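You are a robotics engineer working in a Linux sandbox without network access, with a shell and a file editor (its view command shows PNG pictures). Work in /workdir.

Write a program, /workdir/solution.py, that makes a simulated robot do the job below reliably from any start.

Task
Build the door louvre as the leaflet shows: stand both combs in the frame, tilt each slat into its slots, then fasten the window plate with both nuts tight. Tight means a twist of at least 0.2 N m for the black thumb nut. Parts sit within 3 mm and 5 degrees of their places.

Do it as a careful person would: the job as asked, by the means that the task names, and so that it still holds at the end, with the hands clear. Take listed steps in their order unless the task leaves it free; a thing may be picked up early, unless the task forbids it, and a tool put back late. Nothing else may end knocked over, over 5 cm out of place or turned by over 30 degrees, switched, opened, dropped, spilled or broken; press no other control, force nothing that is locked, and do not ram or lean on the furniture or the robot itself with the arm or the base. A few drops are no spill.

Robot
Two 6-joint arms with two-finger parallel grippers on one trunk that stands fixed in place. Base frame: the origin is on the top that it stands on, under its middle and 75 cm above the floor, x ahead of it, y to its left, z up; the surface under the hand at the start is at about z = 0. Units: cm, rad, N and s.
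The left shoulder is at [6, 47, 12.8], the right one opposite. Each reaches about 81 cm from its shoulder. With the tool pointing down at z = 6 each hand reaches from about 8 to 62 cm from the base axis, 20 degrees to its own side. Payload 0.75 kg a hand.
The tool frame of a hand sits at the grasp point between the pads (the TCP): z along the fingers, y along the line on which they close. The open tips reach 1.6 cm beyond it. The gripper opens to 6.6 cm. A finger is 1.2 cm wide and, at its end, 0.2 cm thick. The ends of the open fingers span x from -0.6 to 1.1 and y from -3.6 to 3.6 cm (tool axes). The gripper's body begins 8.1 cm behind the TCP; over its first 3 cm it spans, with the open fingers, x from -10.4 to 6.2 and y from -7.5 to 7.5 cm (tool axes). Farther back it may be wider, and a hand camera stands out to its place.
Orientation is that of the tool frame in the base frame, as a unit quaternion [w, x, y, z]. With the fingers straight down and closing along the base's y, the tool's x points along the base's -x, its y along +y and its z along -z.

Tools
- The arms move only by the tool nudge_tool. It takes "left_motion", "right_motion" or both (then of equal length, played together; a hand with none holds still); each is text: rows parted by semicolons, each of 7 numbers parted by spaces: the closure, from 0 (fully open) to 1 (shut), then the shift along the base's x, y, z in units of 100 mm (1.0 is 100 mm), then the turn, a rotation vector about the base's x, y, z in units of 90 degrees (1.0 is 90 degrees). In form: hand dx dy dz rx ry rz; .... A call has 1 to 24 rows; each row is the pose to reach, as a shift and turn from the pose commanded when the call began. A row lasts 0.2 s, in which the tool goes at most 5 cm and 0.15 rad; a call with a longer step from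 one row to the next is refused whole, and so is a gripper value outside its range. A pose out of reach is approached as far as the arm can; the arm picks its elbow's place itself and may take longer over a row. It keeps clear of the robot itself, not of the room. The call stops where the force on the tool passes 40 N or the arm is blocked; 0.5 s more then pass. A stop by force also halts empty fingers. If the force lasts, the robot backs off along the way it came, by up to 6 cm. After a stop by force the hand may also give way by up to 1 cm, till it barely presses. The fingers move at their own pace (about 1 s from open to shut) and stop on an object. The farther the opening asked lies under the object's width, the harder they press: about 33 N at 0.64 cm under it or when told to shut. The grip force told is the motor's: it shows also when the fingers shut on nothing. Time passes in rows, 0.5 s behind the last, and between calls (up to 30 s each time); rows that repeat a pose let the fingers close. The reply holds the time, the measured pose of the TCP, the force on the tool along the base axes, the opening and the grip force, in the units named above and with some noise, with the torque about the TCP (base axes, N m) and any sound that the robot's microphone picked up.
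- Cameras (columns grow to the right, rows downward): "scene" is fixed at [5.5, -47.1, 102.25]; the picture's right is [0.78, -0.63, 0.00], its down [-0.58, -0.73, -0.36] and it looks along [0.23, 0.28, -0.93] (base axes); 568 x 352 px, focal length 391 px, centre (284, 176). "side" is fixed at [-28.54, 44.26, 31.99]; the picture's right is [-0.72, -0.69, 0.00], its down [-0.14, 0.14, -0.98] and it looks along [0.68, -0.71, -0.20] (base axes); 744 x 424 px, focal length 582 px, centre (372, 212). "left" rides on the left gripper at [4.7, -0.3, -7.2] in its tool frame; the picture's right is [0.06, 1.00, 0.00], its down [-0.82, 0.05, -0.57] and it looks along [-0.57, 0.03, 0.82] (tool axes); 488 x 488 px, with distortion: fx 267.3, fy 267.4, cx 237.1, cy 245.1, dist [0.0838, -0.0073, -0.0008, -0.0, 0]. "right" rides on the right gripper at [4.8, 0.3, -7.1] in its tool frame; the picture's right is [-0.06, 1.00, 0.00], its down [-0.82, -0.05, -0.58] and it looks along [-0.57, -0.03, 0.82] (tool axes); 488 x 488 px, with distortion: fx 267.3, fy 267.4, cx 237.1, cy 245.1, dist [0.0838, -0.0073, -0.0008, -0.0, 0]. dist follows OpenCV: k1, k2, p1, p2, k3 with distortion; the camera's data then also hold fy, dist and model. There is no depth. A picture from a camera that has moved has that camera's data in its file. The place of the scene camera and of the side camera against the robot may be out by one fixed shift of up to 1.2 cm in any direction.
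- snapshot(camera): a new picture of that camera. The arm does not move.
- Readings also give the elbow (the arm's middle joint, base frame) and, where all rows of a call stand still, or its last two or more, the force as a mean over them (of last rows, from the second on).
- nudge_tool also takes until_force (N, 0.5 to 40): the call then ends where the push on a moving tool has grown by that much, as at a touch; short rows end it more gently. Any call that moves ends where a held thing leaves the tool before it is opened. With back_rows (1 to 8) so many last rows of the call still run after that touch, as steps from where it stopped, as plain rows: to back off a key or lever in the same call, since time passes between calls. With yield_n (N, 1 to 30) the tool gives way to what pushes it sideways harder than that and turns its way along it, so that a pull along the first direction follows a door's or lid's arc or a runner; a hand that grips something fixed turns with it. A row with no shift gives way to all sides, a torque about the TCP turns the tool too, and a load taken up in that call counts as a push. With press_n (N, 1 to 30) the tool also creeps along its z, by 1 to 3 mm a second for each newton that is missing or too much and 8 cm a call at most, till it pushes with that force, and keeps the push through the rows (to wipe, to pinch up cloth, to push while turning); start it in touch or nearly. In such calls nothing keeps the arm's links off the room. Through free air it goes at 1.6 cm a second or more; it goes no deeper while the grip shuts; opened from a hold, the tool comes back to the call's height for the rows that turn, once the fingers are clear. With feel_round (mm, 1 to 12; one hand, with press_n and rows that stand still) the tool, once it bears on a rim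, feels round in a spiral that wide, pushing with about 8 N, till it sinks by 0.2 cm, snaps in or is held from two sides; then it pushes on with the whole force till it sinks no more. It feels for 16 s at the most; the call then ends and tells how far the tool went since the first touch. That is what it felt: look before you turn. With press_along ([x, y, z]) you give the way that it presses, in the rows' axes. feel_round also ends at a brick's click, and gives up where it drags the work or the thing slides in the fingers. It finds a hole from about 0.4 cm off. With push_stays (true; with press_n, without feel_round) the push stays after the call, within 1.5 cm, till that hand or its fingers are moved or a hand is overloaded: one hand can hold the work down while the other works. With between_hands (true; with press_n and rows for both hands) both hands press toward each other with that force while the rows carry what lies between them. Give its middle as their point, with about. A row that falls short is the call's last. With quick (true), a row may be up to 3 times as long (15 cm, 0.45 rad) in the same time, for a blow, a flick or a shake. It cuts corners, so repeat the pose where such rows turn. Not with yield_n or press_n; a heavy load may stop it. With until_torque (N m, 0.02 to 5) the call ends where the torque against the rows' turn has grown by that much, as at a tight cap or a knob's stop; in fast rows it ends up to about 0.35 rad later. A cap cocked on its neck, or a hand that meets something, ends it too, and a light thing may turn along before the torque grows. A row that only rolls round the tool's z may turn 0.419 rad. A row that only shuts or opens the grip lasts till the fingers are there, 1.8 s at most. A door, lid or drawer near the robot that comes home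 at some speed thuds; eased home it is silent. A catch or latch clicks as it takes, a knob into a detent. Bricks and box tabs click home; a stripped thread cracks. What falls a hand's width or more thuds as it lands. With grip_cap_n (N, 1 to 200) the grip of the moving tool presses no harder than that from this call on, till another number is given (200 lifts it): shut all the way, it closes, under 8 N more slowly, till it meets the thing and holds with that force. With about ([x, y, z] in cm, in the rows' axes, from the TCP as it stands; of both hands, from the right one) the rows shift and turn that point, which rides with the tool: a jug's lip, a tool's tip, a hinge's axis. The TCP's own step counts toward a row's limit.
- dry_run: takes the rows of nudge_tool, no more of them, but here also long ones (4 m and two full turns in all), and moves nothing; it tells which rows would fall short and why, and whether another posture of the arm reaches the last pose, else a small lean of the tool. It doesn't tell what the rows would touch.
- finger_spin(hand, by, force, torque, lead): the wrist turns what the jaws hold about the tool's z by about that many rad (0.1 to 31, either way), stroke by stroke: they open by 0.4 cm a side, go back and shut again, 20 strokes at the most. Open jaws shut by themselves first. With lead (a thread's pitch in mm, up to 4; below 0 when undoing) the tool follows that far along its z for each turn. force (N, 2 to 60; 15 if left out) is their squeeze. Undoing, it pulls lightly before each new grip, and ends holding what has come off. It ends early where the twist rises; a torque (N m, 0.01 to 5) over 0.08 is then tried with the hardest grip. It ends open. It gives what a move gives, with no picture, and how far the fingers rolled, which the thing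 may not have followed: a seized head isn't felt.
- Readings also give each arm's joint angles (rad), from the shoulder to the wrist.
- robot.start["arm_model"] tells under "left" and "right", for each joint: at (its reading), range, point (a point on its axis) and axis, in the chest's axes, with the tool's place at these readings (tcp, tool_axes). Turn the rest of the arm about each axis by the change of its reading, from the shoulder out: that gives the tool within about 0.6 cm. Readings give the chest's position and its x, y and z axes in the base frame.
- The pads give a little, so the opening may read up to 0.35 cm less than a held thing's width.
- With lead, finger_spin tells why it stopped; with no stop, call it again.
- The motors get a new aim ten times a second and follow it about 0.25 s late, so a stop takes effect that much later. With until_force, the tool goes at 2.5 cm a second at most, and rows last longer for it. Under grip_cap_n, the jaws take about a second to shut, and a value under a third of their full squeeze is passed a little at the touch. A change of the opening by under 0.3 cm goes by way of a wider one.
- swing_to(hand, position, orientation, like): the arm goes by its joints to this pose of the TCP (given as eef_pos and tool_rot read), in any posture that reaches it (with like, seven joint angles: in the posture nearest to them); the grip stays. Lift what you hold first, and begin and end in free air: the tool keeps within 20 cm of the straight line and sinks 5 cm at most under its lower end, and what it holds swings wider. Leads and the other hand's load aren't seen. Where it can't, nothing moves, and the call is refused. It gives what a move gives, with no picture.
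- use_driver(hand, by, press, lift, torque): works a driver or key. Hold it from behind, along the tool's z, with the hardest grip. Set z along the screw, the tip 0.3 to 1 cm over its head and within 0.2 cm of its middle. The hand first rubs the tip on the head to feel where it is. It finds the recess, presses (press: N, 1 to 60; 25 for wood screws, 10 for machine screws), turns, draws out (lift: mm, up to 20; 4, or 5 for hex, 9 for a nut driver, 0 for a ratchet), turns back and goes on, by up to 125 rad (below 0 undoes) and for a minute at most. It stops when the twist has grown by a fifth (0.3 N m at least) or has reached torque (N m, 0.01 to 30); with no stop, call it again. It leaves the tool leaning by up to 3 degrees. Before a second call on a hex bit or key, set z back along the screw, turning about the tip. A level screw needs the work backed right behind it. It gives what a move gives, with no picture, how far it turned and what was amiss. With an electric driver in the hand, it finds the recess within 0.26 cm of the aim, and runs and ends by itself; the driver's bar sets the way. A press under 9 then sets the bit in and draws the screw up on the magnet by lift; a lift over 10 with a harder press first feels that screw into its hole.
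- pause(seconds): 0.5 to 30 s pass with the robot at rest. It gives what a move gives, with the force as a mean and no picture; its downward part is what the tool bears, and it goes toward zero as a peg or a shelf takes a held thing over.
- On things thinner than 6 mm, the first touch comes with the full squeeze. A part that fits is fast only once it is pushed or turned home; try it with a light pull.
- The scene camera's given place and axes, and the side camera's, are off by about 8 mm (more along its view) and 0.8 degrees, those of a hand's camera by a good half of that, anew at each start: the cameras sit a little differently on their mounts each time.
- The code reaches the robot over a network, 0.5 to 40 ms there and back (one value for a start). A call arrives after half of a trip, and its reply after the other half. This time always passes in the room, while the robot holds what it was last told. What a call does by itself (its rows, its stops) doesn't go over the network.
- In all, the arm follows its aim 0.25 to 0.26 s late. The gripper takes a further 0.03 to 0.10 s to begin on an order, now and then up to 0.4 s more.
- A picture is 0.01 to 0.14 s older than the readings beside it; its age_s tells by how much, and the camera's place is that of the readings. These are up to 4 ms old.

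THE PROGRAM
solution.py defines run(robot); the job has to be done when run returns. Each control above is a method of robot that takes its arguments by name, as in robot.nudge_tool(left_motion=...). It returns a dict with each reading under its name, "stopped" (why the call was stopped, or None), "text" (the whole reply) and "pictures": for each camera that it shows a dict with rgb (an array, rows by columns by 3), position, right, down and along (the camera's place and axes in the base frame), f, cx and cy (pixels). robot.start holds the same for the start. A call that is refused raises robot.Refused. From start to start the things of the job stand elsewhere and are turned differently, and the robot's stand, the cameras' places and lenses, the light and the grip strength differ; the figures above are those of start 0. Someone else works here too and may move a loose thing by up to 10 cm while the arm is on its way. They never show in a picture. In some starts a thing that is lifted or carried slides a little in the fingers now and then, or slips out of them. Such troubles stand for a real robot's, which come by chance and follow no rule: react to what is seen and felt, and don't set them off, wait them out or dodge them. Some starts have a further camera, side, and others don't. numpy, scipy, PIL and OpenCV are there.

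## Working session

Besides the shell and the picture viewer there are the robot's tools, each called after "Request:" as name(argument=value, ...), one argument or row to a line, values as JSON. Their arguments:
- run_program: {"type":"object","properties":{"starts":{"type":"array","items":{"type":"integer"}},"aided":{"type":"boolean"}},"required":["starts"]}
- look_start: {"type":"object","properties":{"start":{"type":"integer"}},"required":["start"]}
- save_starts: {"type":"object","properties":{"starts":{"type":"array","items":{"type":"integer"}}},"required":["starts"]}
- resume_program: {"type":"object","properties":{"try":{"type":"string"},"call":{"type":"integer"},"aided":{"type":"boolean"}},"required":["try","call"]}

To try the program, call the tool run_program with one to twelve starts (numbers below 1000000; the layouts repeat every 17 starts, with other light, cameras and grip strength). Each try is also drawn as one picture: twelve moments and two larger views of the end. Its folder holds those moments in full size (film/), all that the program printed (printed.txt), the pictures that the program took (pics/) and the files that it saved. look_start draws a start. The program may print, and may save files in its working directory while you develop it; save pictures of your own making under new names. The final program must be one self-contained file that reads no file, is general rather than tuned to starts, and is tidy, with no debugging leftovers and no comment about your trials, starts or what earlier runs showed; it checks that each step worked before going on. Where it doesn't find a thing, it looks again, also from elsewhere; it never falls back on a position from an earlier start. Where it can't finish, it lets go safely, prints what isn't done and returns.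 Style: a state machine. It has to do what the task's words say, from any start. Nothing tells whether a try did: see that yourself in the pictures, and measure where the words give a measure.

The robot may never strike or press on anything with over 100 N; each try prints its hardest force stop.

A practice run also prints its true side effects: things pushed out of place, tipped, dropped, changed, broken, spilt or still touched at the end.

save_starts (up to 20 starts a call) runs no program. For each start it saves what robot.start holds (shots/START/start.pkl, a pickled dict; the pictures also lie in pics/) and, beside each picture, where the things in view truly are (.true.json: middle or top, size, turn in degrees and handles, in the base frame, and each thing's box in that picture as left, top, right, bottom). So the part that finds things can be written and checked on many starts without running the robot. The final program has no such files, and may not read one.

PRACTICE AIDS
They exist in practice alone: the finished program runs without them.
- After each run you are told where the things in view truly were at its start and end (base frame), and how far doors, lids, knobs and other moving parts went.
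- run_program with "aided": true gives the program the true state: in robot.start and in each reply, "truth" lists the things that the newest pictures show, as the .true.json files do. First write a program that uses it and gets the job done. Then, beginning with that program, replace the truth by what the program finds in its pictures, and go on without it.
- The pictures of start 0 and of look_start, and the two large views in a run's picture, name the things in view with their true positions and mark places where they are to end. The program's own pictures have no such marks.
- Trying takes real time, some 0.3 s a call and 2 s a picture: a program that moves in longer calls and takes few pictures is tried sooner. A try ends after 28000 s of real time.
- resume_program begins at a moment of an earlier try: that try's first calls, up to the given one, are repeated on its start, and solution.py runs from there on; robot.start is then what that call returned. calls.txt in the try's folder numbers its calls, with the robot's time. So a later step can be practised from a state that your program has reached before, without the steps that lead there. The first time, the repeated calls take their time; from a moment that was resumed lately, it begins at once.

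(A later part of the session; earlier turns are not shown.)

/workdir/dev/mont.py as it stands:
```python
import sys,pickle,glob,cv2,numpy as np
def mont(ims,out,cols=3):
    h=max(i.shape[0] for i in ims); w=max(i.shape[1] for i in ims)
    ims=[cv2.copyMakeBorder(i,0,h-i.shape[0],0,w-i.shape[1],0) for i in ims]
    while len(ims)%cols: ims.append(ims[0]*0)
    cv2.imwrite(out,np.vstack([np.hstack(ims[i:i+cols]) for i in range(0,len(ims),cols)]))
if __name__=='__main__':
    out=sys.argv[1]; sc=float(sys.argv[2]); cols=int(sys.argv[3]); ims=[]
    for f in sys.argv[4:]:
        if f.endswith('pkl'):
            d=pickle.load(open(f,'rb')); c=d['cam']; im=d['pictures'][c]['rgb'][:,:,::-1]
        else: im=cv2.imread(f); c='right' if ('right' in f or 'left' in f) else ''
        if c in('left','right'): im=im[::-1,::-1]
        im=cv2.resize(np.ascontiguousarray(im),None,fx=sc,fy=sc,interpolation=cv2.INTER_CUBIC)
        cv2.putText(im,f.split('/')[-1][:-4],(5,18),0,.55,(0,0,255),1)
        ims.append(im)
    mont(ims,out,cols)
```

```bash
cd /workdir/runs; for r in 012_start0 012_start13; do echo "#### $r"; grep -h "Setback\|TRUTH\|REFUSED\|SAYS\|^== \(search\|lay\|thread\|set_down\|repinch\)" $r/printed.txt | cut -c1-170 | head -60; done
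```

```text
#### 012_start0
Setback in stand: the comb caught on the frame
   TRUTH comb plate [0.05 0.   0.  ] -90.0 90   seen [-0.02 -0.03  0.05  0.01 -0.19 -0.07]
   TRUTH comb plate [0.05 0.   0.  ] -90.0 90   seen [-0.03  0.03  0.04  0.84 -0.19  0.25]
Setback in gauge: the part sits askew in the pinch
   TRUTH louvre slat [-0.    0.08 -0.06] -90.0 50   seen [-0.09  0.07  0.11 -1.63  0.31 -0.05]
   TRUTH louvre slat [ 0.1   0.03 -0.06] 90.0 50   seen [-0.03  0.06  0.11 -1.68  0.27 -0.04]
   TRUTH louvre slat [-0.    0.08 -0.06] -90.0 130   seen [-0.1   0.06  0.1  -1.53  0.31 -0.05]
   TRUTH louvre slat [ 0.1   0.03 -0.06] -90.0 130   seen [-0.04  0.02 -0.    1.19 -0.19 -0.1 ]
   TRUTH louvre slat [-0.    0.08 -0.06] 90.0 130   seen [-0.08  0.08  0.12 -1.48  0.14 -0.03]
   TRUTH louvre slat [-0.    0.03 -0.06] -90.0 130   seen [-0.07  0.02  0.06 -1.62  0.27 -0.05]
   TRUTH louvre slat [ 0.1   0.08 -0.06] 90.0 130   seen [-0.06  0.03  0.07 -1.53  0.28 -0.08]
   TRUTH louvre slat [ 0.1   0.03 -0.06] 90.0 130   seen [-0.05  0.05  0.1  -1.55  0.1  -0.11]
   TRUTH louvre slat [ 0.1   0.08 -0.06] 90.0 130   seen [-0.02  0.06  0.09 -1.4  -0.08  0.15]
== lay call 320 t 468 real 858 steps left 3
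   TRUTH small window plate [-0.1  0.   0. ] 90.0 0   seen [-0.11 -0.01  0.06 -0.29  0.38  0.  ]
== search call 331 t 487 real 901 steps left 2
== thread call 338 t 504 real 931 steps left 2
  SAYS 344 finger_spin fingers rolled: 11.973 | strokes: 7 | stopped= None
   TRUTH black thumb nut [0.1 0.1 0.1] -84.0 0   seen [-0.02 -0.06  0.34 -0.06  0.1  -0.  ]
  SAYS 351 finger_spin fingers rolled: 13.788 | strokes: 7 | stopped= None
   TRUTH black thumb nut [-0.   0.1 -0.1] 178.0 0   seen None
Setback in check: the part is not in its seat
== search call 355 t 698 real 1336 steps left 2
   TRUTH black thumb nut [-0.   0.1 -0.1] 178.0 0   seen None
Setback in check: the part is not in its seat
== search call 359 t 703 real 1345 steps left 2
Setback in pick: the part is not where it was
== search call 387 t 771 real 1472 steps left 2
   TRUTH black thumb nut [-0.   0.1 -0.1] 178.0 0   seen [-0.01 -0.06 -0.01  0.1   0.02 -0.  ]
  SAYS 400 finger_spin fingers rolled: 10.926 | strokes: 6 | stopped: the twist at the wrist rose to the torque asked for | stopped= the twist at the wrist rose to the to
   TRUTH black thumb nut [-0.   0.1 -0.3] -100.0 0   seen None
Setback in check: the part is not in its seat
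== search call 404 t 859 real 1639 steps left 2
   TRUTH black thumb nut [-0.   0.1 -0.3] -100.0 0   seen None
Setback in check: the part is not in its seat
== search call 412 t 873 real 1664 steps left 2
   TRUTH black thumb nut [-0.   0.1 -0.3] -100.0 0   seen [-0.   -0.08 -0.17  0.13 -0.07  0.  ]
== thread call 425 t 898 real 1707 steps left 1
  SAYS 432 finger_spin fingers rolled: 17.977 | strokes: 7 | stopped= None
   TRUTH black thumb nut [-0.1  0.   0.1] -141.0 0   seen None
Setback in check: the part is not in its seat
== search call 436 t 986 real 1925 steps left 1
   TRUTH black thumb nut [-0.1  0.   0.1] -141.0 0   seen None
Setback in check: the part is not in its seat
== search call 442 t 997 real 1945 steps left 1
   TRUTH black thumb nut [-0.1  0.   0.1] -141.0 0   seen None
Setback in check: the part is not in its seat
== search call 448 t 1009 real 1968 steps left 1
   TRUTH black thumb nut [-0.1  0.   0.1] -141.0 0   seen None
Setback in check: the part is not in its seat
== search call 452 t 1016 real 1982 steps left 1
   TRUTH black thumb nut [-0.1  0.   0.1] -141.0 0   seen None
Setback in check: the part is not in its seat
== search call 464 t 1042 real 2029 steps left 1
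Setback in pick: the part is not where it was
== search call 478 t 1080 real 2096 steps left 1
Setback in search: the thumb nut is nowhere to be seen
== search call 510 t 1180 real 2269 steps left 1
Setback in search: the thumb nut is nowhere to be seen
== search call 542 t 1272 real 2421 steps left 1
#### 012_start13
   TRUTH comb plate [-0.05  0.    0.  ] -90.0 90   seen [-0.07  0.11  0.27  0.65  1.75  0.28]
Setback in check: the part is short of its seat
== repinch call 48 t 66 real 116 steps left 14
   TRUTH comb plate [-0.05  0.    0.  ] -90.0 90   seen [-0.01 -0.03  0.03 -0.14 -0.21  0.17]
   TRUTH comb plate [0.05 0.   0.  ] -90.0 90   seen [ 0.02  0.02 -0.09  0.17 -0.06 -0.12]
   TRUTH louvre slat [-0.   -0.02 -0.06] -90.0 50   seen [-0.07  0.03  0.05 -1.52  0.15  0.23]
   TRUTH louvre slat [-0.   -0.07 -0.06] -90.0 50   seen [-0.03 -0.04 -0.05  0.74 -0.21 -0.1 ]
   TRUTH louvre slat [ 0.1  -0.02 -0.06] -90.0 130   seen [-0.03  0.01  0.05 -1.44  0.07 -0.1 ]
   TRUTH louvre slat [ 0.1   0.03 -0.06] -90.0 130   seen [-0.04  0.02  0.06 -1.44  0.21 -0.32]
   TRUTH louvre slat [-0.   -0.02 -0.06] 90.0 130   seen [-0.08  0.06  0.11 -1.58 -0.06 -0.23]
  SAYS 232 nudge_tool stopped in row 1 (left hand): the held thing left the tool; the commanded pose is now the measured one | stopped= stopped in row 1 (left hand): the 
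Setback in hand_over: a move was stopped
== search call 234 t 342 real 602 steps left 7
   TRUTH louvre slat [ 0.1   0.03 -0.06] -90.0 130   seen [ 0.01 -0.03 -0.05  1.06 -0.13 -0.52]
   TRUTH louvre slat [-0.   -0.02 -0.06] 90.0 130   seen [-0.12  0.05  0.09 -1.49  0.04 -0.42]
   TRUTH louvre slat [-0.    0.13  0.04] 87.0 130   seen [-0.11  0.12  0.16 -1.4   1.6  -1.6 ]
   TRUTH louvre slat [ 0.1  -0.02 -0.06] 89.0 130   seen [-0.04  0.09  0.12 -0.5   0.12  0.08]
== lay call 337 t 498 real 898 steps left 3
  SAYS 338 nudge_tool stopped in row 3 (right hand): the held thing left the tool; the commanded pose is now the measured one | stopped= stopped in row 3 (right hand): th
Setback in lay: a move was stopped
== search call 340 t 501 real 903 steps left 3
== lay call 349 t 528 real 950 steps left 3
   TRUTH small window plate [0.3 0.  0.7] 89.0 3   seen None
Setback in check: the part is not in its seat
== search call 360 t 547 real 997 steps left 3
Setback in pick: the part is not where it was
== search call 364 t 557 real 1019 steps left 3
Setback in search: the window plate is nowhere to be seen
== search call 396 t 680 real 1231 steps left 3
Setback in pick: the part is not where it was
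== search call 400 t 693 real 1251 steps left 3
Setback in search: the window plate is nowhere to be seen
== search call 432 t 795 real 1422 steps left 3
Setback in pick: the part is not where it was
== search call 440 t 825 real 1470 steps left 3
Setback in search: the window plate is nowhere to be seen
== search call 475 t 941 real 1654 steps left 3
Setback in pick: the part is not where it was
== search call 483 t 967 real 1698 steps left 3
Setback in search: the window plate is nowhere to be seen
```

View /workdir/runs/012_start13/film.png

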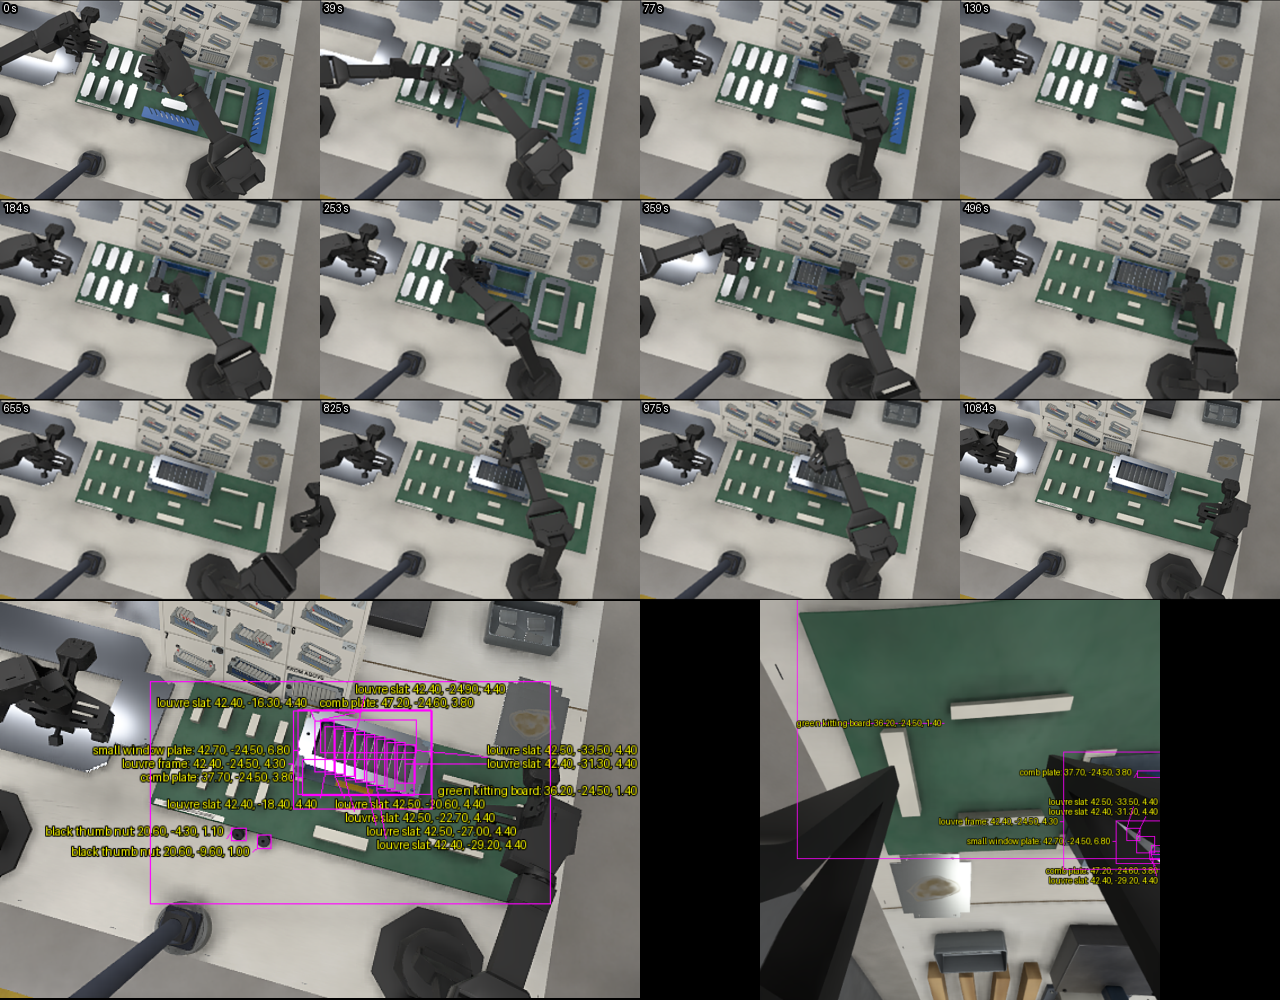

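```bash
cd /workdir/runs; awk '/^== choose.*left 3/{p=1} p{print} /call 364/{exit}' 012_start13/printed.txt | cut -c1-190; cd ../dev; python3 mont.py ../v/a.png 0.55 4 $(ls ../runs/012_start13/d3{4,5,6}*.jpg | head -8)
```

```text
== choose call 332 t 492 real 886 steps left 3
== pick call 332 t 492 real 886 steps left 3
== picks call 332 t 492 real 886 steps left 3
 333 493.6 move  r [-0.    0.28  0.06  0.01  0.14  0.07] F [2.7 0.6 0.5] w 6.59
 333 493.6 move  l [-0.09 -0.1  -0.17  0.07  0.1  -0.2 ] F [-1.1  0.1  0. ] w 6.59
 334       look  r 0.93 503 [-0.01 -0.04 -0.   -0.05 -0.12  0.08]
           meas    0.99 229 [-0.05 -0.03  0.01  0.08 -0.04 -0.08]
 335 495.7 push  r [-0.22 -0.11 -0.18 -0.06  0.12 -0.17] F [1.6 0.1 1.3] w 3.51
 336 496.6 grip  r [-0.07 -0.   -0.1  -0.12  0.34 -0.  ] F [-0.3 -0.4  2.9] w 2.16
 337 497.9 move  r [ 0.11 -0.16 -0.07  0.26 -0.18  0.09] F [ 0.1 -0.2 -1. ] w 1.46
== carry_on call 337 t 498 real 898 steps left 3
== lay call 337 t 498 real 898 steps left 3
  SAYS 338 nudge_tool stopped in row 3 (right hand): the held thing left the tool; the commanded pose is now the measured one | stopped= stopped in row 3 (right hand): the held thing left th
 338 499.0 move  r [ -1.63 -16.93  -3.23  -0.14  -0.06 -87.45] F [ 3.8  0.5 -0.3] w 0.0
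 338 499.0 move  l [-0.11 -0.1   0.16 -0.27 -0.12 -0.22] F [-1.   0.7 -0.3] w 6.59
Setback in lay: a move was stopped
== recover call 338 t 499 real 901 steps left 3
 339 499.9 grip  r [-0.02 -0.01  0.04  0.12 -0.34 -0.12] F [1.7 1.  0.2] w 0.59
 340 501.2 push  r [ 0.11 -0.06  0.5   0.1  -1.34 -0.16] F [-0.1 -0.4 -2.1] w 0.59
== search call 340 t 501 real 903 steps left 3
 343 503.9 move  r [ 0.13  0.09  0.11 -0.18 -0.31 -0.24] F [-1.5  0.8 -1. ] w 6.59
 343 503.9 move  l [-0.08 -0.15 -0.24  0.18  0.33 -0.21] F [-1.4  1.4 -0.6] w 6.59
 344       look  r 0.90 310 [-0.09 -0.02  0.01  0.05  0.1   0.08]
           find    ['0.97 [ 36.  -47.3   2.8] 0', '0.97 [ 36.  -47.3   2.8] 0', '0.93 [ 36.  -47.3   2.8] 0', '0.93 [ 36.  -47.3   2.8] 0']
== pick call 344 t 504 real 915 steps left 3
== picks call 344 t 504 real 915 steps left 3
 345 513.0 move  r [-0.24 -0.03 -0.09 -0.17  0.69 -0.21] F [ 0.2 -1.3  1. ] w 6.59
 345 513.0 move  l [-0.02 -0.2   0.16 -0.5  -0.12  0.01] F [ 2.  -1.8  0.2] w 6.59
 346       look  r 0.93 481 [ 0.1  -0.09  0.09 -0.12 -0.19  0.13]
           find    ['1.02 [ 35.9 -47.2   2.8] 0', '1.02 [ 35.9 -47.2   2.8] 0', '0.99 [ 36.  -47.2   2.8] 0', '0.99 [ 36.  -47.2   2.8] 0']
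 347 525.7 push  r [-0.08 -0.11  0.03 -0.1   0.11 -0.15] F [1.2 0.1 1.9] w 3.51
 348 526.6 grip  r [ 0.02  0.01 -0.1  -0.01 -0.12 -0.01] F [ 0.8 -0.3  5. ] w 2.16
 349 528.0 move  r [-0.17 -0.01 -0.23  0.25  0.28  0.09] F [-0.4  0.4 -3.4] w 2.16
== carry_on call 349 t 528 real 950 steps left 3
== lay call 349 t 528 real 950 steps left 3
 350 531.3 move  r [-0.13 -0.15 -0.32 -0.12  0.01  0.08] F [-2.2 -1.4 -2.9] w 2.16
 350 531.3 move  l [ 0.13 -0.03 -0.03 -0.05 -0.13  0.13] F [-0.7 -0.5  0.7] w 6.59
 351       look  r 0.90 407 [-0.19  0.01  0.    0.1   0.13  0.16]
           frame           [ 0.12 -0.02 -0.01  0.    0.   -0.13] tot [ 0.12  0.01 -0.02 -0.06  0.03 -0.03]
           meas    0.95 127 [ 0.   -0.1   0.03 -0.12 -0.36  0.06]
 352 532.8 move  r [ 0.09  0.04  0.18  0.45 -0.23  0.26] F [-0.2 -0.1 -0.5] w 2.16
 352 532.8 move  l [ 0.06  0.06  0.1  -0.05 -0.12  0.12] F [ 2.3 -2.2 -0.3] w 6.59
 353       look  r 0.87 302 [-0.03 -0.09  0.07 -0.12 -0.01  0.23]
           frame           [-0.03 -0.03 -0.01  0.02  0.   -0.31] tot [ 0.08 -0.01 -0.03 -0.05  0.04 -0.34]
           meas    0.97 128 [ 0.   -0.   -0.   -0.06  0.01 -0.01]
 354 534.4 move  r [ 0.1  -0.    0.01 -0.08  0.02  0.11] F [ 1.5 -0.1 -0.5] w 2.16
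 355 539.8 push  r [ 0.27  0.05  0.18  0.06 -0.47 -0.06] F [ 2.4  1.9 -1.4] w 2.16
 356 541.1 push  r [ 0.2  -0.06  0.38  0.31 -0.4  -0.08] F [-0.8 -2.3  6.5] w 2.16
 357 542.1 grip  r [-0.07  0.06 -0.25 -0.08  0.24  0.32] F [ 0.3 -0.4  1.4] w 3.16
 358 543.4 push  r [ 0.19  0.25  0.33  0.27 -0.37 -0.06] F [ 1.2  0.2 -2.1] w 3.16
== check call 358 t 543 real 991 steps left 3
 359 546.6 move  r [ 0.08  0.14  0.3   0.29 -0.46  0.43] F [ 0.2  0.8 -2.2] w 6.56
 359 546.6 move  l [-0.11 -0.09 -0.03 -0.04 -0.12 -0.32] F [-1.4  3.1 -0.1] w 6.59
 360       look  r 0.56 842 [-0.1  -0.05 -0.08 -0.09  0.18 -0.1 ]
           frame           [ 0.  0.  0.  0. -0. -0.] tot [ 0.08 -0.01 -0.03 -0.05  0.04 -0.34]
           meas    0.40 128 [ 0.03 -0.1   0.56 -0.77 -1.6  -0.  ]
           meas    0.52 164 [ 0.   -0.05  0.27  0.53 -2.24 -0.  ]
   TRUTH small window plate [0.3 0.  0.7] 89.0 3   seen None
Setback in check: the part is not in its seat
== recover call 360 t 547 real 997 steps left 3
== search call 360 t 547 real 997 steps left 3
 361 548.4 move  r [ 0.2  -0.08  0.15  0.   -0.04 -0.22] F [-3.3 -1.7 -1.1] w 6.56
 361 548.4 move  l [ 0.07 -0.1  -0.1   0.18 -0.12 -0.1 ] F [-1.9  1.9 -1.6] w 6.59
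 362       look  r 0.50 832 [-0.02  0.03 -0.14 -0.1   0.34 -0.32]
           find    ['0.89 [ 42.8 -24.6   6.8] 3', '0.42 [ 42.8 -24.5   6.3] 0']
== pick call 362 t 548 real 1005 steps left 3
== picks call 362 t 548 real 1005 steps left 3
 363 556.8 move  r [-0.09  0.07 -0.19 -0.21  0.17 -0.33] F [2.7 2.6 0.1] w 6.56
 363 556.8 move  l [ 0.05  0.01  0.2  -0.16 -0.24  0.  ] F [ 1.4 -1.6  0.1] w 6.59
 364       look  r 0.87 725 [ 0.07  0.17 -0.07  0.29 -0.07  0.17]
           find    ['0.22 [ 42.3 -15.    3.2] 0']
Setback in pick: the part is not where it was
== recover call 364 t 557 real 1019 steps left 3
```

View /workdir/v/a.png

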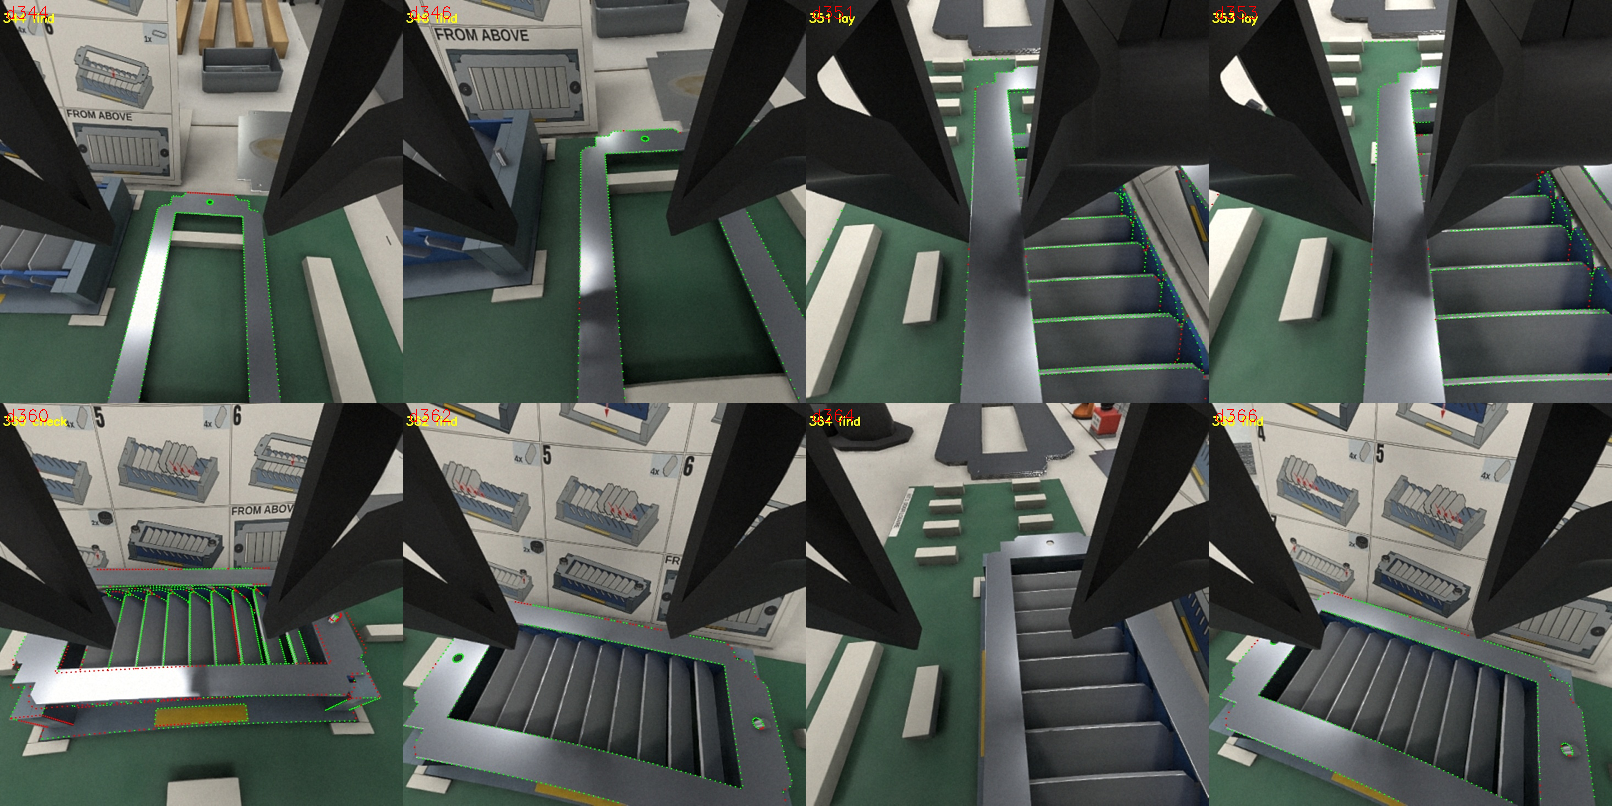

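```bash
cd /workdir; ls; wc -l src/*.py; ls dev runs
```

```text
dev
overview.txt
pics
runs
shots
solution.py
src
start0
v
  114 src/00_head.py
  102 src/10_shapes.py
  159 src/12_kit.py
  214 src/20_vision.py
  395 src/30_arm.py
  137 src/40_bench.py
  117 src/45_search.py
   55 src/50_grips.py
  560 src/60_job.py
 1853 total
dev:
ba.py
base0.py
build.py
c1.py
c2.py
c3.py
c4.py
c5.py
c6.py
c7.py
cam0.py
dbg.py
e1.py
e2.py
e3.py
e4.py
e5.py
f1.py
f2.py
f3.py
f4.py
fake.py
kin0.py
lib.py
m1.py
m2.py
m3.py
m4.py
mont.py
n1.py
r1.py
r2.py
s1.py
s2.py
t1.py
t2.py

runs:
002_start2
003_start0
004_start0
005_start14
005_start8
006_start0
007_start1
007_start4
007_start9
008_start0
008_start3
009_start0
010_start0
011_start3
012_start0
012_start13
```

```bash
cd /workdir; cat src/00_head.py src/10_shapes.py src/12_kit.py
```

```text
"""Builds the door louvre: two combs, nine slats, the window plate and two thumb nuts.

Every part is located by fitting its known outline to the edges in a camera picture. The same
fits calibrate the arms, whose readings are some degrees off. A state machine takes the steps in
the leaflet's order and checks each before the next. Lengths are in cm, poses are 4 x 4 matrices.
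"""
import itertools

import cv2
import numpy as np
from scipy.spatial.distance import cdist
from scipy.spatial.transform import Rotation

# ---------------------------------------------------------------------------------------------
# Poses
# ---------------------------------------------------------------------------------------------

DEG = np.pi / 180
EX, EY, EZ = np.eye(3)


def unit(v):
    v = np.asarray(v, float)
    return v / (np.linalg.norm(v, axis=-1, keepdims=True) + 1e-12)


def shift(x=0.0, y=0.0, z=0.0):
    pose = np.eye(4)
    pose[:3, 3] = x, y, z
    return pose


def turn(vector):
    pose = np.eye(4)
    pose[:3, :3] = cv2.Rodrigues(np.asarray(vector, float))[0]
    return pose


def rx(degrees):
    return turn(EX * degrees * DEG)


def ry(degrees):
    return turn(EY * degrees * DEG)


def rz(degrees):
    return turn(EZ * degrees * DEG)


def axes(x, y, z, origin=(0, 0, 0)):
    """The pose with these axes, made exactly square."""
    u, _, v = np.linalg.svd(np.array([x, y, z], float).T)
    pose = shift(*origin)
    pose[:3, :3] = u @ v
    return pose


def inv(pose):
    out = np.eye(4)
    out[:3, :3] = pose[:3, :3].T
    out[:3, 3] = -pose[:3, :3].T @ pose[:3, 3]
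    return out


def carry(pose, points):
    return np.asarray(points, float) @ pose[:3, :3].T + pose[:3, 3]


def rotvec(pose):
    return Rotation.from_matrix(pose[:3, :3]).as_rotvec()


def twist(six):
    """The pose for a shift and a rotation vector."""
    return shift(*six[:3]) @ turn(six[3:])


def untwist(pose):
    return np.r_[pose[:3, 3], rotvec(pose)]


def gap(a, b):
    """The shift and turn, along the outer axes, that take pose a to pose b."""
    return np.r_[b[:3, 3] - a[:3, 3], rotvec(b @ inv(a))]


def moved(pose, six):
    """The pose shifted, and turned about its own origin, along the outer axes."""
    out = turn(six[3:]) @ pose
    out[:3, 3] = pose[:3, 3] + six[:3]
    return out


def skew(v):
    return np.array([[0, -v[2], v[1]], [v[2], 0, -v[0]], [-v[1], v[0], 0]])


def adjoint(pose):
    """Takes a small twist in the pose's own frame to the outer frame."""
    out = np.zeros((6, 6))
    out[:3, :3] = out[3:, 3:] = pose[:3, :3]
    out[:3, 3:] = skew(pose[:3, 3]) @ pose[:3, :3]
    return out


def spread(cm, degrees):
    """A pose's covariance from its deviations, given as one number or one for each axis."""
    return np.diag(np.r_[np.ones(3) * cm, np.ones(3) * np.asarray(degrees) * DEG] ** 2)


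DOWN = axes(-EX, EY, -EZ)
HALF_TURNS = [shift(), ry(180), rx(180), rz(180)]


# ---------------------------------------------------------------------------------------------
# The shapes of the kit
# ---------------------------------------------------------------------------------------------

class Shape:
    """A rigid body as points along its edges, and as prisms that hide what lies behind them."""

    CELL = 0.04

    def __init__(self, blue=False):
        self.blue = blue
        self.table = np.zeros((0, 16))
        self.prisms = []

    def edge(self, a, b, face=(0, 0, 0), other=(0, 0, 0), twin=(0, 0, 0), crease=True, step=0.3):
        """Adds an edge between two faces; twin leads to a parallel edge close beside it."""
        a, b = np.asarray(a, float), np.asarray(b, float)
        count = max(1, int(np.linalg.norm(b - a) / step))
        points = a + (np.arange(count)[:, None] + 0.5) / count * (b - a)
        rest = np.r_[unit(b - a), face, other, twin, float(crease)]
        self.table = np.vstack([self.table, np.c_[points, np.tile(rest, (count, 1))]])

    def prism(self, loops, low, high, pose=np.eye(4), step=0.3, foot=True, edges=True):
        """Adds an outline (anticlockwise, holes clockwise) drawn out from low to high along z."""
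        loops = [np.asarray(loop, float) for loop in loops]
        rot, thin = pose[:3, :3], high - low < 0.45
        for loop in loops if edges else []:
            along = unit(np.roll(loop, -1, 0) - loop)
            sides = np.c_[along[:, 1], -along[:, 0], 0 * along[:, 0]] @ rot.T
            for i, (a, b) in enumerate(zip(loop, np.roll(loop, -1, 0))):
                for z, sign in ((high, 1), (low, -1))[:2 if foot else 1]:
                    up = rot[:, 2] * sign
                    self.edge(carry(pose, [*a, z]), carry(pose, [*b, z]), up, sides[i],
                              up * (low - high) * thin, step=step)
                bend = along[i - 1, 0] * along[i, 1] - along[i - 1, 1] * along[i, 0]
                if not thin and bend > 0.1:
                    self.edge(carry(pose, [*a, low]), carry(pose, [*a, high]), sides[i - 1],
                              sides[i], crease=bend > 0.7, step=step)
        least, most = np.r_[loops[0].min(0), low], np.r_[loops[0].max(0), high]
        mask = np.zeros(((most - least)[1::-1] / self.CELL + 2).astype(int), np.uint8)
        cv2.fillPoly(mask, [np.round((loop - least[:2]) / self.CELL).astype(np.int32)
                            for loop in loops], 1)
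        mask = cv2.erode(mask, np.ones((3, 3), np.uint8), borderValue=0)
        self.prisms.append((inv(pose), least + [0, 0, 0.02], most - [0, 0, 0.02], mask > 0))

    def hides(self, eye, points):
        """Which of the points cannot be seen from the eye, all in the shape's frame."""
        hidden = np.zeros(len(points), bool)
        for into, least, most, mask in self.prisms:
            origin = carry(into, eye)
            ray = carry(into, points) - origin + 1e-9
            a, b = (least - origin) / ray, (most - origin) / ray
            enter = np.maximum(np.minimum(a, b).max(1), 0)
            leave = np.minimum(np.maximum(a, b).min(1), 0.994)
            hit = np.flatnonzero((enter < leave) & ~hidden)
            part = enter[hit, None] + (leave - enter)[hit, None] * np.linspace(0.05, 0.95, 6)
            cell = (origin[:2] + part[..., None] * ray[hit, None, :2] - least[:2]) / self.CELL
            cell = np.clip(np.round(cell).astype(int), 0, np.array(mask.shape[::-1]) - 1)
            hidden[hit] = mask[cell[..., 1], cell[..., 0]].any(1)
        return hidden


class Terrain:
    """The heights of the bodies that stand on the table, each widened by some room to spare."""

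    CELL, CORNER, SIZE = 0.2, np.array([-20.0, -100.0]), np.array([550, 850])

    def __init__(self, bodies, spare):
        self.heights = np.zeros(self.SIZE[::-1], np.float32)
        blocks = [carry(pose @ inv(into), list(itertools.product(*zip(least, most))))
                  for shape, pose in bodies for into, least, most, _ in shape.prisms]
        for corners in sorted(blocks, key=lambda corners: corners[:, 2].max()):
            cv2.fillConvexPoly(self.heights, cv2.convexHull(self.cells(corners)), float(corners[:, 2].max()))
        size = 2 * int(round(spare / self.CELL)) + 1
        self.heights = cv2.dilate(self.heights, cv2.getStructuringElement(cv2.MORPH_ELLIPSE, (size, size)))

    def cells(self, points):
        return np.clip(np.round((points[..., :2] - self.CORNER) / self.CELL), 0, self.SIZE - 1).astype(np.int32)

    def under(self, points):
        cells = self.cells(points)
        return self.heights[cells[..., 1], cells[..., 0]]

    def clearance(self, points):
        return (points[..., 2] - self.under(points)).min(-1)


def box(x0, x1, y0, y1):
    return [(x0, y0), (x1, y0), (x1, y1), (x0, y1)]


def disc(x, y, radius, corners=16):
    angle = np.arange(corners) * 2 * np.pi / corners
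    return np.c_[x + radius * np.cos(angle), y + radius * np.sin(angle)]


def fourfold(quarter):
    """An outline from its corners in the first quadrant."""
    q = np.array(quarter, float)
    return np.vstack([q, q[::-1] * (-1, 1), -q, q[::-1] * (1, -1)])


# A comb's x runs to the right as the leaflet shows it, its y to the teeth. A slat's x runs along
# it, as does the plate's. The frame's origin is under its middle, with the yellow mark at -x.
COMB_HALF = (11.55, 2.2)
SLOTS, SLOT_PITCH, SLOT_LEAN = 9, 2.15, 50.0
SLOT_FOOT = np.array([-7.51, -0.18])
SLOT_WAY = np.array([-np.cos(SLOT_LEAN * DEG), np.sin(SLOT_LEAN * DEG)])
SLAT_HALF, TAB_HALF = (5.35, 1.8), 1.1
BAR = (4.0, 6.2)
GROOVE, FLOOR, WALL_TOP = 4.75, 0.4, 4.8
STUD, STUD_TOP = 11.8, 6.1
NUT_RADIUS, WHEEL, NUT_FOOT, PITCH_MM, THREADED = 1.29, 1.0, 1.0, 1.0, 0.6
BOARD_HALF, BOARD_TOP = (14.42, 39.95), 1.2

# Where the kitting board holds its parts, from its middle on the table.
COMB_RESTS = [shift(-11.2, 0, 2.85) @ rz(-90), shift(0, -34.5, 2.85)]
SLAT_RESTS = [shift(-5.0, 0, 2.8) @ rz(90)] + [shift(x, 18.0 + 6.2 * row, 2.8)
                                               for row in range(4) for x in (-6.4, 7.4)]
PLATE_REST = shift(0, -22.8, 2.8)
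FRAME_REST = shift(6.2, 0, BOARD_TOP)

# Where they belong in the frame, in the leaflet's order.
COMB_SEATS = [shift(x, 0, 2.6) @ axes(-EY, EZ, -EX) for x in (GROOVE, -GROOVE)]
SLAT_SEATS = [shift(0, 8.22 - SLOT_PITCH * slot, 3.26) @ rx(SLOT_LEAN) for slot in range(SLOTS)]
PLATE_SEAT = shift(z=WALL_TOP + 0.1) @ rz(90)
NUT_SEATS = [shift(0, y, WALL_TOP + 0.2 + NUT_FOOT) for y in (STUD, -STUD)]


def make_comb():
    length, height = COMB_HALF
    side = np.array([SLOT_WAY[1], -SLOT_WAY[0]]) * 0.16

    def rim(start, y):
        return start + SLOT_WAY * (y - start[1]) / SLOT_WAY[1]

    loop = [(-length, 0.4 - height), (0.3 - length, -height), (length - 0.3, -height),
            (length, 0.4 - height), (length, height)]
    for slot in reversed(range(SLOTS)):
        foot = SLOT_FOOT + (slot * SLOT_PITCH, 0)
        right, left = foot + side, foot - side
        loop += [rim(right, height) + (0.14, 0), rim(right, height - 0.3), right,
                 left, rim(left, height - 0.51), rim(left, height) - (0.38, 0)]
    comb = Shape(blue=True)
    comb.prism([loop + [(-length, height)]], -0.15, 0.15)
    return comb


def make_slat():
    slat = Shape()
    slat.prism([fourfold([(5.35, 0.9), (5.15, 1.1), (4.5, 1.1), (4.5, 1.4), (4.1, 1.8)])],
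               -0.1, 0.1, step=0.2)
    return slat


def make_plate():
    plate = Shape()
    rim = fourfold([(13.1, 3.0), (12.7, 3.4), (12.4, 3.4), (12.4, 4.8), (11.0, 4.8), (11.0, 5.6), (10.4, 6.2)])
    holes = [disc(x, 0, 0.35)[::-1] for x in (-STUD, STUD)]
    plate.prism([rim, box(-10, 10, -BAR[0], BAR[0])[::-1]] + holes, -0.1, 0.1)
    return plate


def make_frame():
    frame = Shape()
    frame.prism([box(-7, 7, -13.1, 13.1), box(-4.2, 4.2, -10.4, 10.4)[::-1]], 0, FLOOR, foot=False, step=0.4)
    mark = box(-6.8, -5.5, -4, 4)
    for a, b in zip(mark, mark[1:] + mark[:1]):
        frame.edge([*a, FLOOR], [*b, FLOOR], EZ, EZ)
    half, inner, outer = 6.2, 10.8, 12.8
    top = [(-half, inner)]
    for x in (-GROOVE, GROOVE):
        top += [(x - 0.38, inner), (x - 0.38, 11.6), (x + 0.38, 11.6), (x + 0.38, inner)]
    top += [(half, inner), (half, outer), (-half, outer)]
    for end in (rz(0), rz(180)):
        def edge(*vectors):
            frame.edge(*carry(end, vectors), step=0.25)

        for a, b in zip(top, top[1:] + top[:1]):
            edge([*a, WALL_TOP], [*b, WALL_TOP], EZ, unit([b[1] - a[1], a[0] - b[0], 0]))
        for s in (-1, 1):
            edge([s * half, inner, FLOOR], [s * half, inner, WALL_TOP], s * EX, -EY)
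            edge([s * half, outer, FLOOR], [s * half, outer, WALL_TOP], s * EX, EY)
            for x in (s * 0.19 - GROOVE, s * 0.19 + GROOVE):
                edge([x, inner, 1.0], [x, inner, WALL_TOP - 0.45], -EY, -s * EX)
        frame.prism([box(-half, half, inner, outer)], FLOOR, WALL_TOP, end, edges=False)
        frame.prism([disc(0, STUD, 0.3)], WALL_TOP, STUD_TOP, end, foot=False)
    return frame


def make_nut():
    nut = Shape()
    nut.prism([disc(0, 0, NUT_RADIUS, 32)], -WHEEL / 2, WHEEL / 2, step=0.25)
    nut.prism([disc(0, 0, 0.7, 20)], -NUT_FOOT, -WHEEL / 2, step=0.25)
    bore = disc(0, 0, 0.3, 12)
    for a, b in zip(bore, np.roll(bore, -1, 0)):
        for z, face in ((WHEEL / 2, EZ), (-NUT_FOOT, -EZ)):
            nut.edge([*a, z], [*b, z], face, face)
    return nut


def make_board():
    board = Shape()
    x, y = BOARD_HALF
    board.prism([box(-x, x, -y, y)], 0, BOARD_TOP, step=1.0, foot=False)
    blocks = [(rest, 5.7, 1.2) for rest in COMB_RESTS] + [(rest, 3.0, 0.9) for rest in SLAT_RESTS]
    for rest, x, y in blocks + [(PLATE_REST @ shift(x), 0.6, 6.0) for x in (-6.9, 6.9)]:
        board.prism([box(-x, x, -y, y)], -1.6, -0.16, rest, edges=False)
    return board


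COMB, SLAT, PLATE, NUT = make_comb(), make_slat(), make_plate(), make_nut()
FRAME, BOARD = make_frame(), make_board()
NAMES = {COMB: "comb", SLAT: "slat", PLATE: "window plate", NUT: "thumb nut"}

# The fingers in the tool's frame: the middle of their tips, and hulls of one from its tip's inner face.
TIP = np.array([0.26, 0, 1.83])
FINGER_HULLS = ([(-0.5, 0, 0), (0.5, 0, 0), (0.5, 0.11, 0), (1.3, 2.15, -4.4), (1.45, 0.6, -5.4),
                 (-3.2, 0.7, -7.2), (-3.2, 2.6, -7.2), (1.4, 2.6, -7.2)],
                [(1.3, 0.5, -5.2), (1.3, 2.4, -5.2), (2.35, 0.55, -6.3), (2.35, 2.6, -6.3), (2.3, 0.55, -7.9),
                 (2.3, 2.6, -7.9), (-3.2, 0.7, -7.2), (-3.2, 2.6, -7.2), (-2, 0.7, -9.6), (-2, 4.5, -9.6)])


def on_finger(points, side, width):
    return (np.array(points, float) + (0, width / 2, 0)) * (1, side, 1) + TIP


def hand_points(width):
    """Points on the fingers, the gripper's body and the wrist."""
    finger = [(-0.5, 0, 0), (0.5, 0.1, 0), (-1.2, 0.3, -2), (0.9, 1.0, -2), (-2.1, 0.5, -4.4), (1.3, 2.15, -4.4),
              (-3.2, 2.6, -7.2), (2.35, 2.6, -6.5)]
    body = [(x, y, z) for x in np.linspace(-10.4, 6.2, 6) for y in np.linspace(-7.5, 7.5, 5) for z in (-8.1, -11.1)]
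    wrist = [(x, y, z) for x in (-3, 5) for y in (-3, 3) for z in (-15, -19)]
    return np.vstack([on_finger(finger, -1, width), on_finger(finger, 1, width), body, wrist])


def finger_edges(width):
    """The edges of both fingers that the hand's camera sees."""
    shape = Shape()
    for side in (-1, 1):
        for a, b, step in (((-0.5, 0, 0), (-1.99, 0.4, -4.0), 0.15), ((0.5, 0.11, 0), (0.96, 1.26, -2.5), 0.1),
                           ((-0.5, 0, 0), (0.5, 0, 0), 0.08)):
            shape.edge(*on_finger([a, b], side, width), -EZ, step=step)
    return shape


def block_fingers(view, mount, width):
    """Marks the pixels that a hand's fingers cover; mount is the camera's pose in that hand's frame."""
    mask = np.zeros_like(view.blocked)
    part = np.linspace(0, 1, 30)[None, :, None]
    for side in (-1, 1):
        for hull in FINGER_HULLS:
            points = carry(inv(mount), on_finger(hull, side, width))
            if points[:, 2].max() < 1:
                continue
            flat = cv2.convexHull((points[:, :2] / np.maximum(points[:, 2:], 0.3)).astype(np.float32))[:, 0]
            rim = (flat[:, None] * (1 - part) + np.roll(flat, -1, 0)[:, None] * part).reshape(-1, 2)
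            cv2.fillPoly(mask, [np.round(view.project(np.c_[rim, np.ones(len(rim))])).astype(np.int32)], 1)
    view.blocked |= cv2.dilate(mask, np.ones((7, 7), np.uint8))
```

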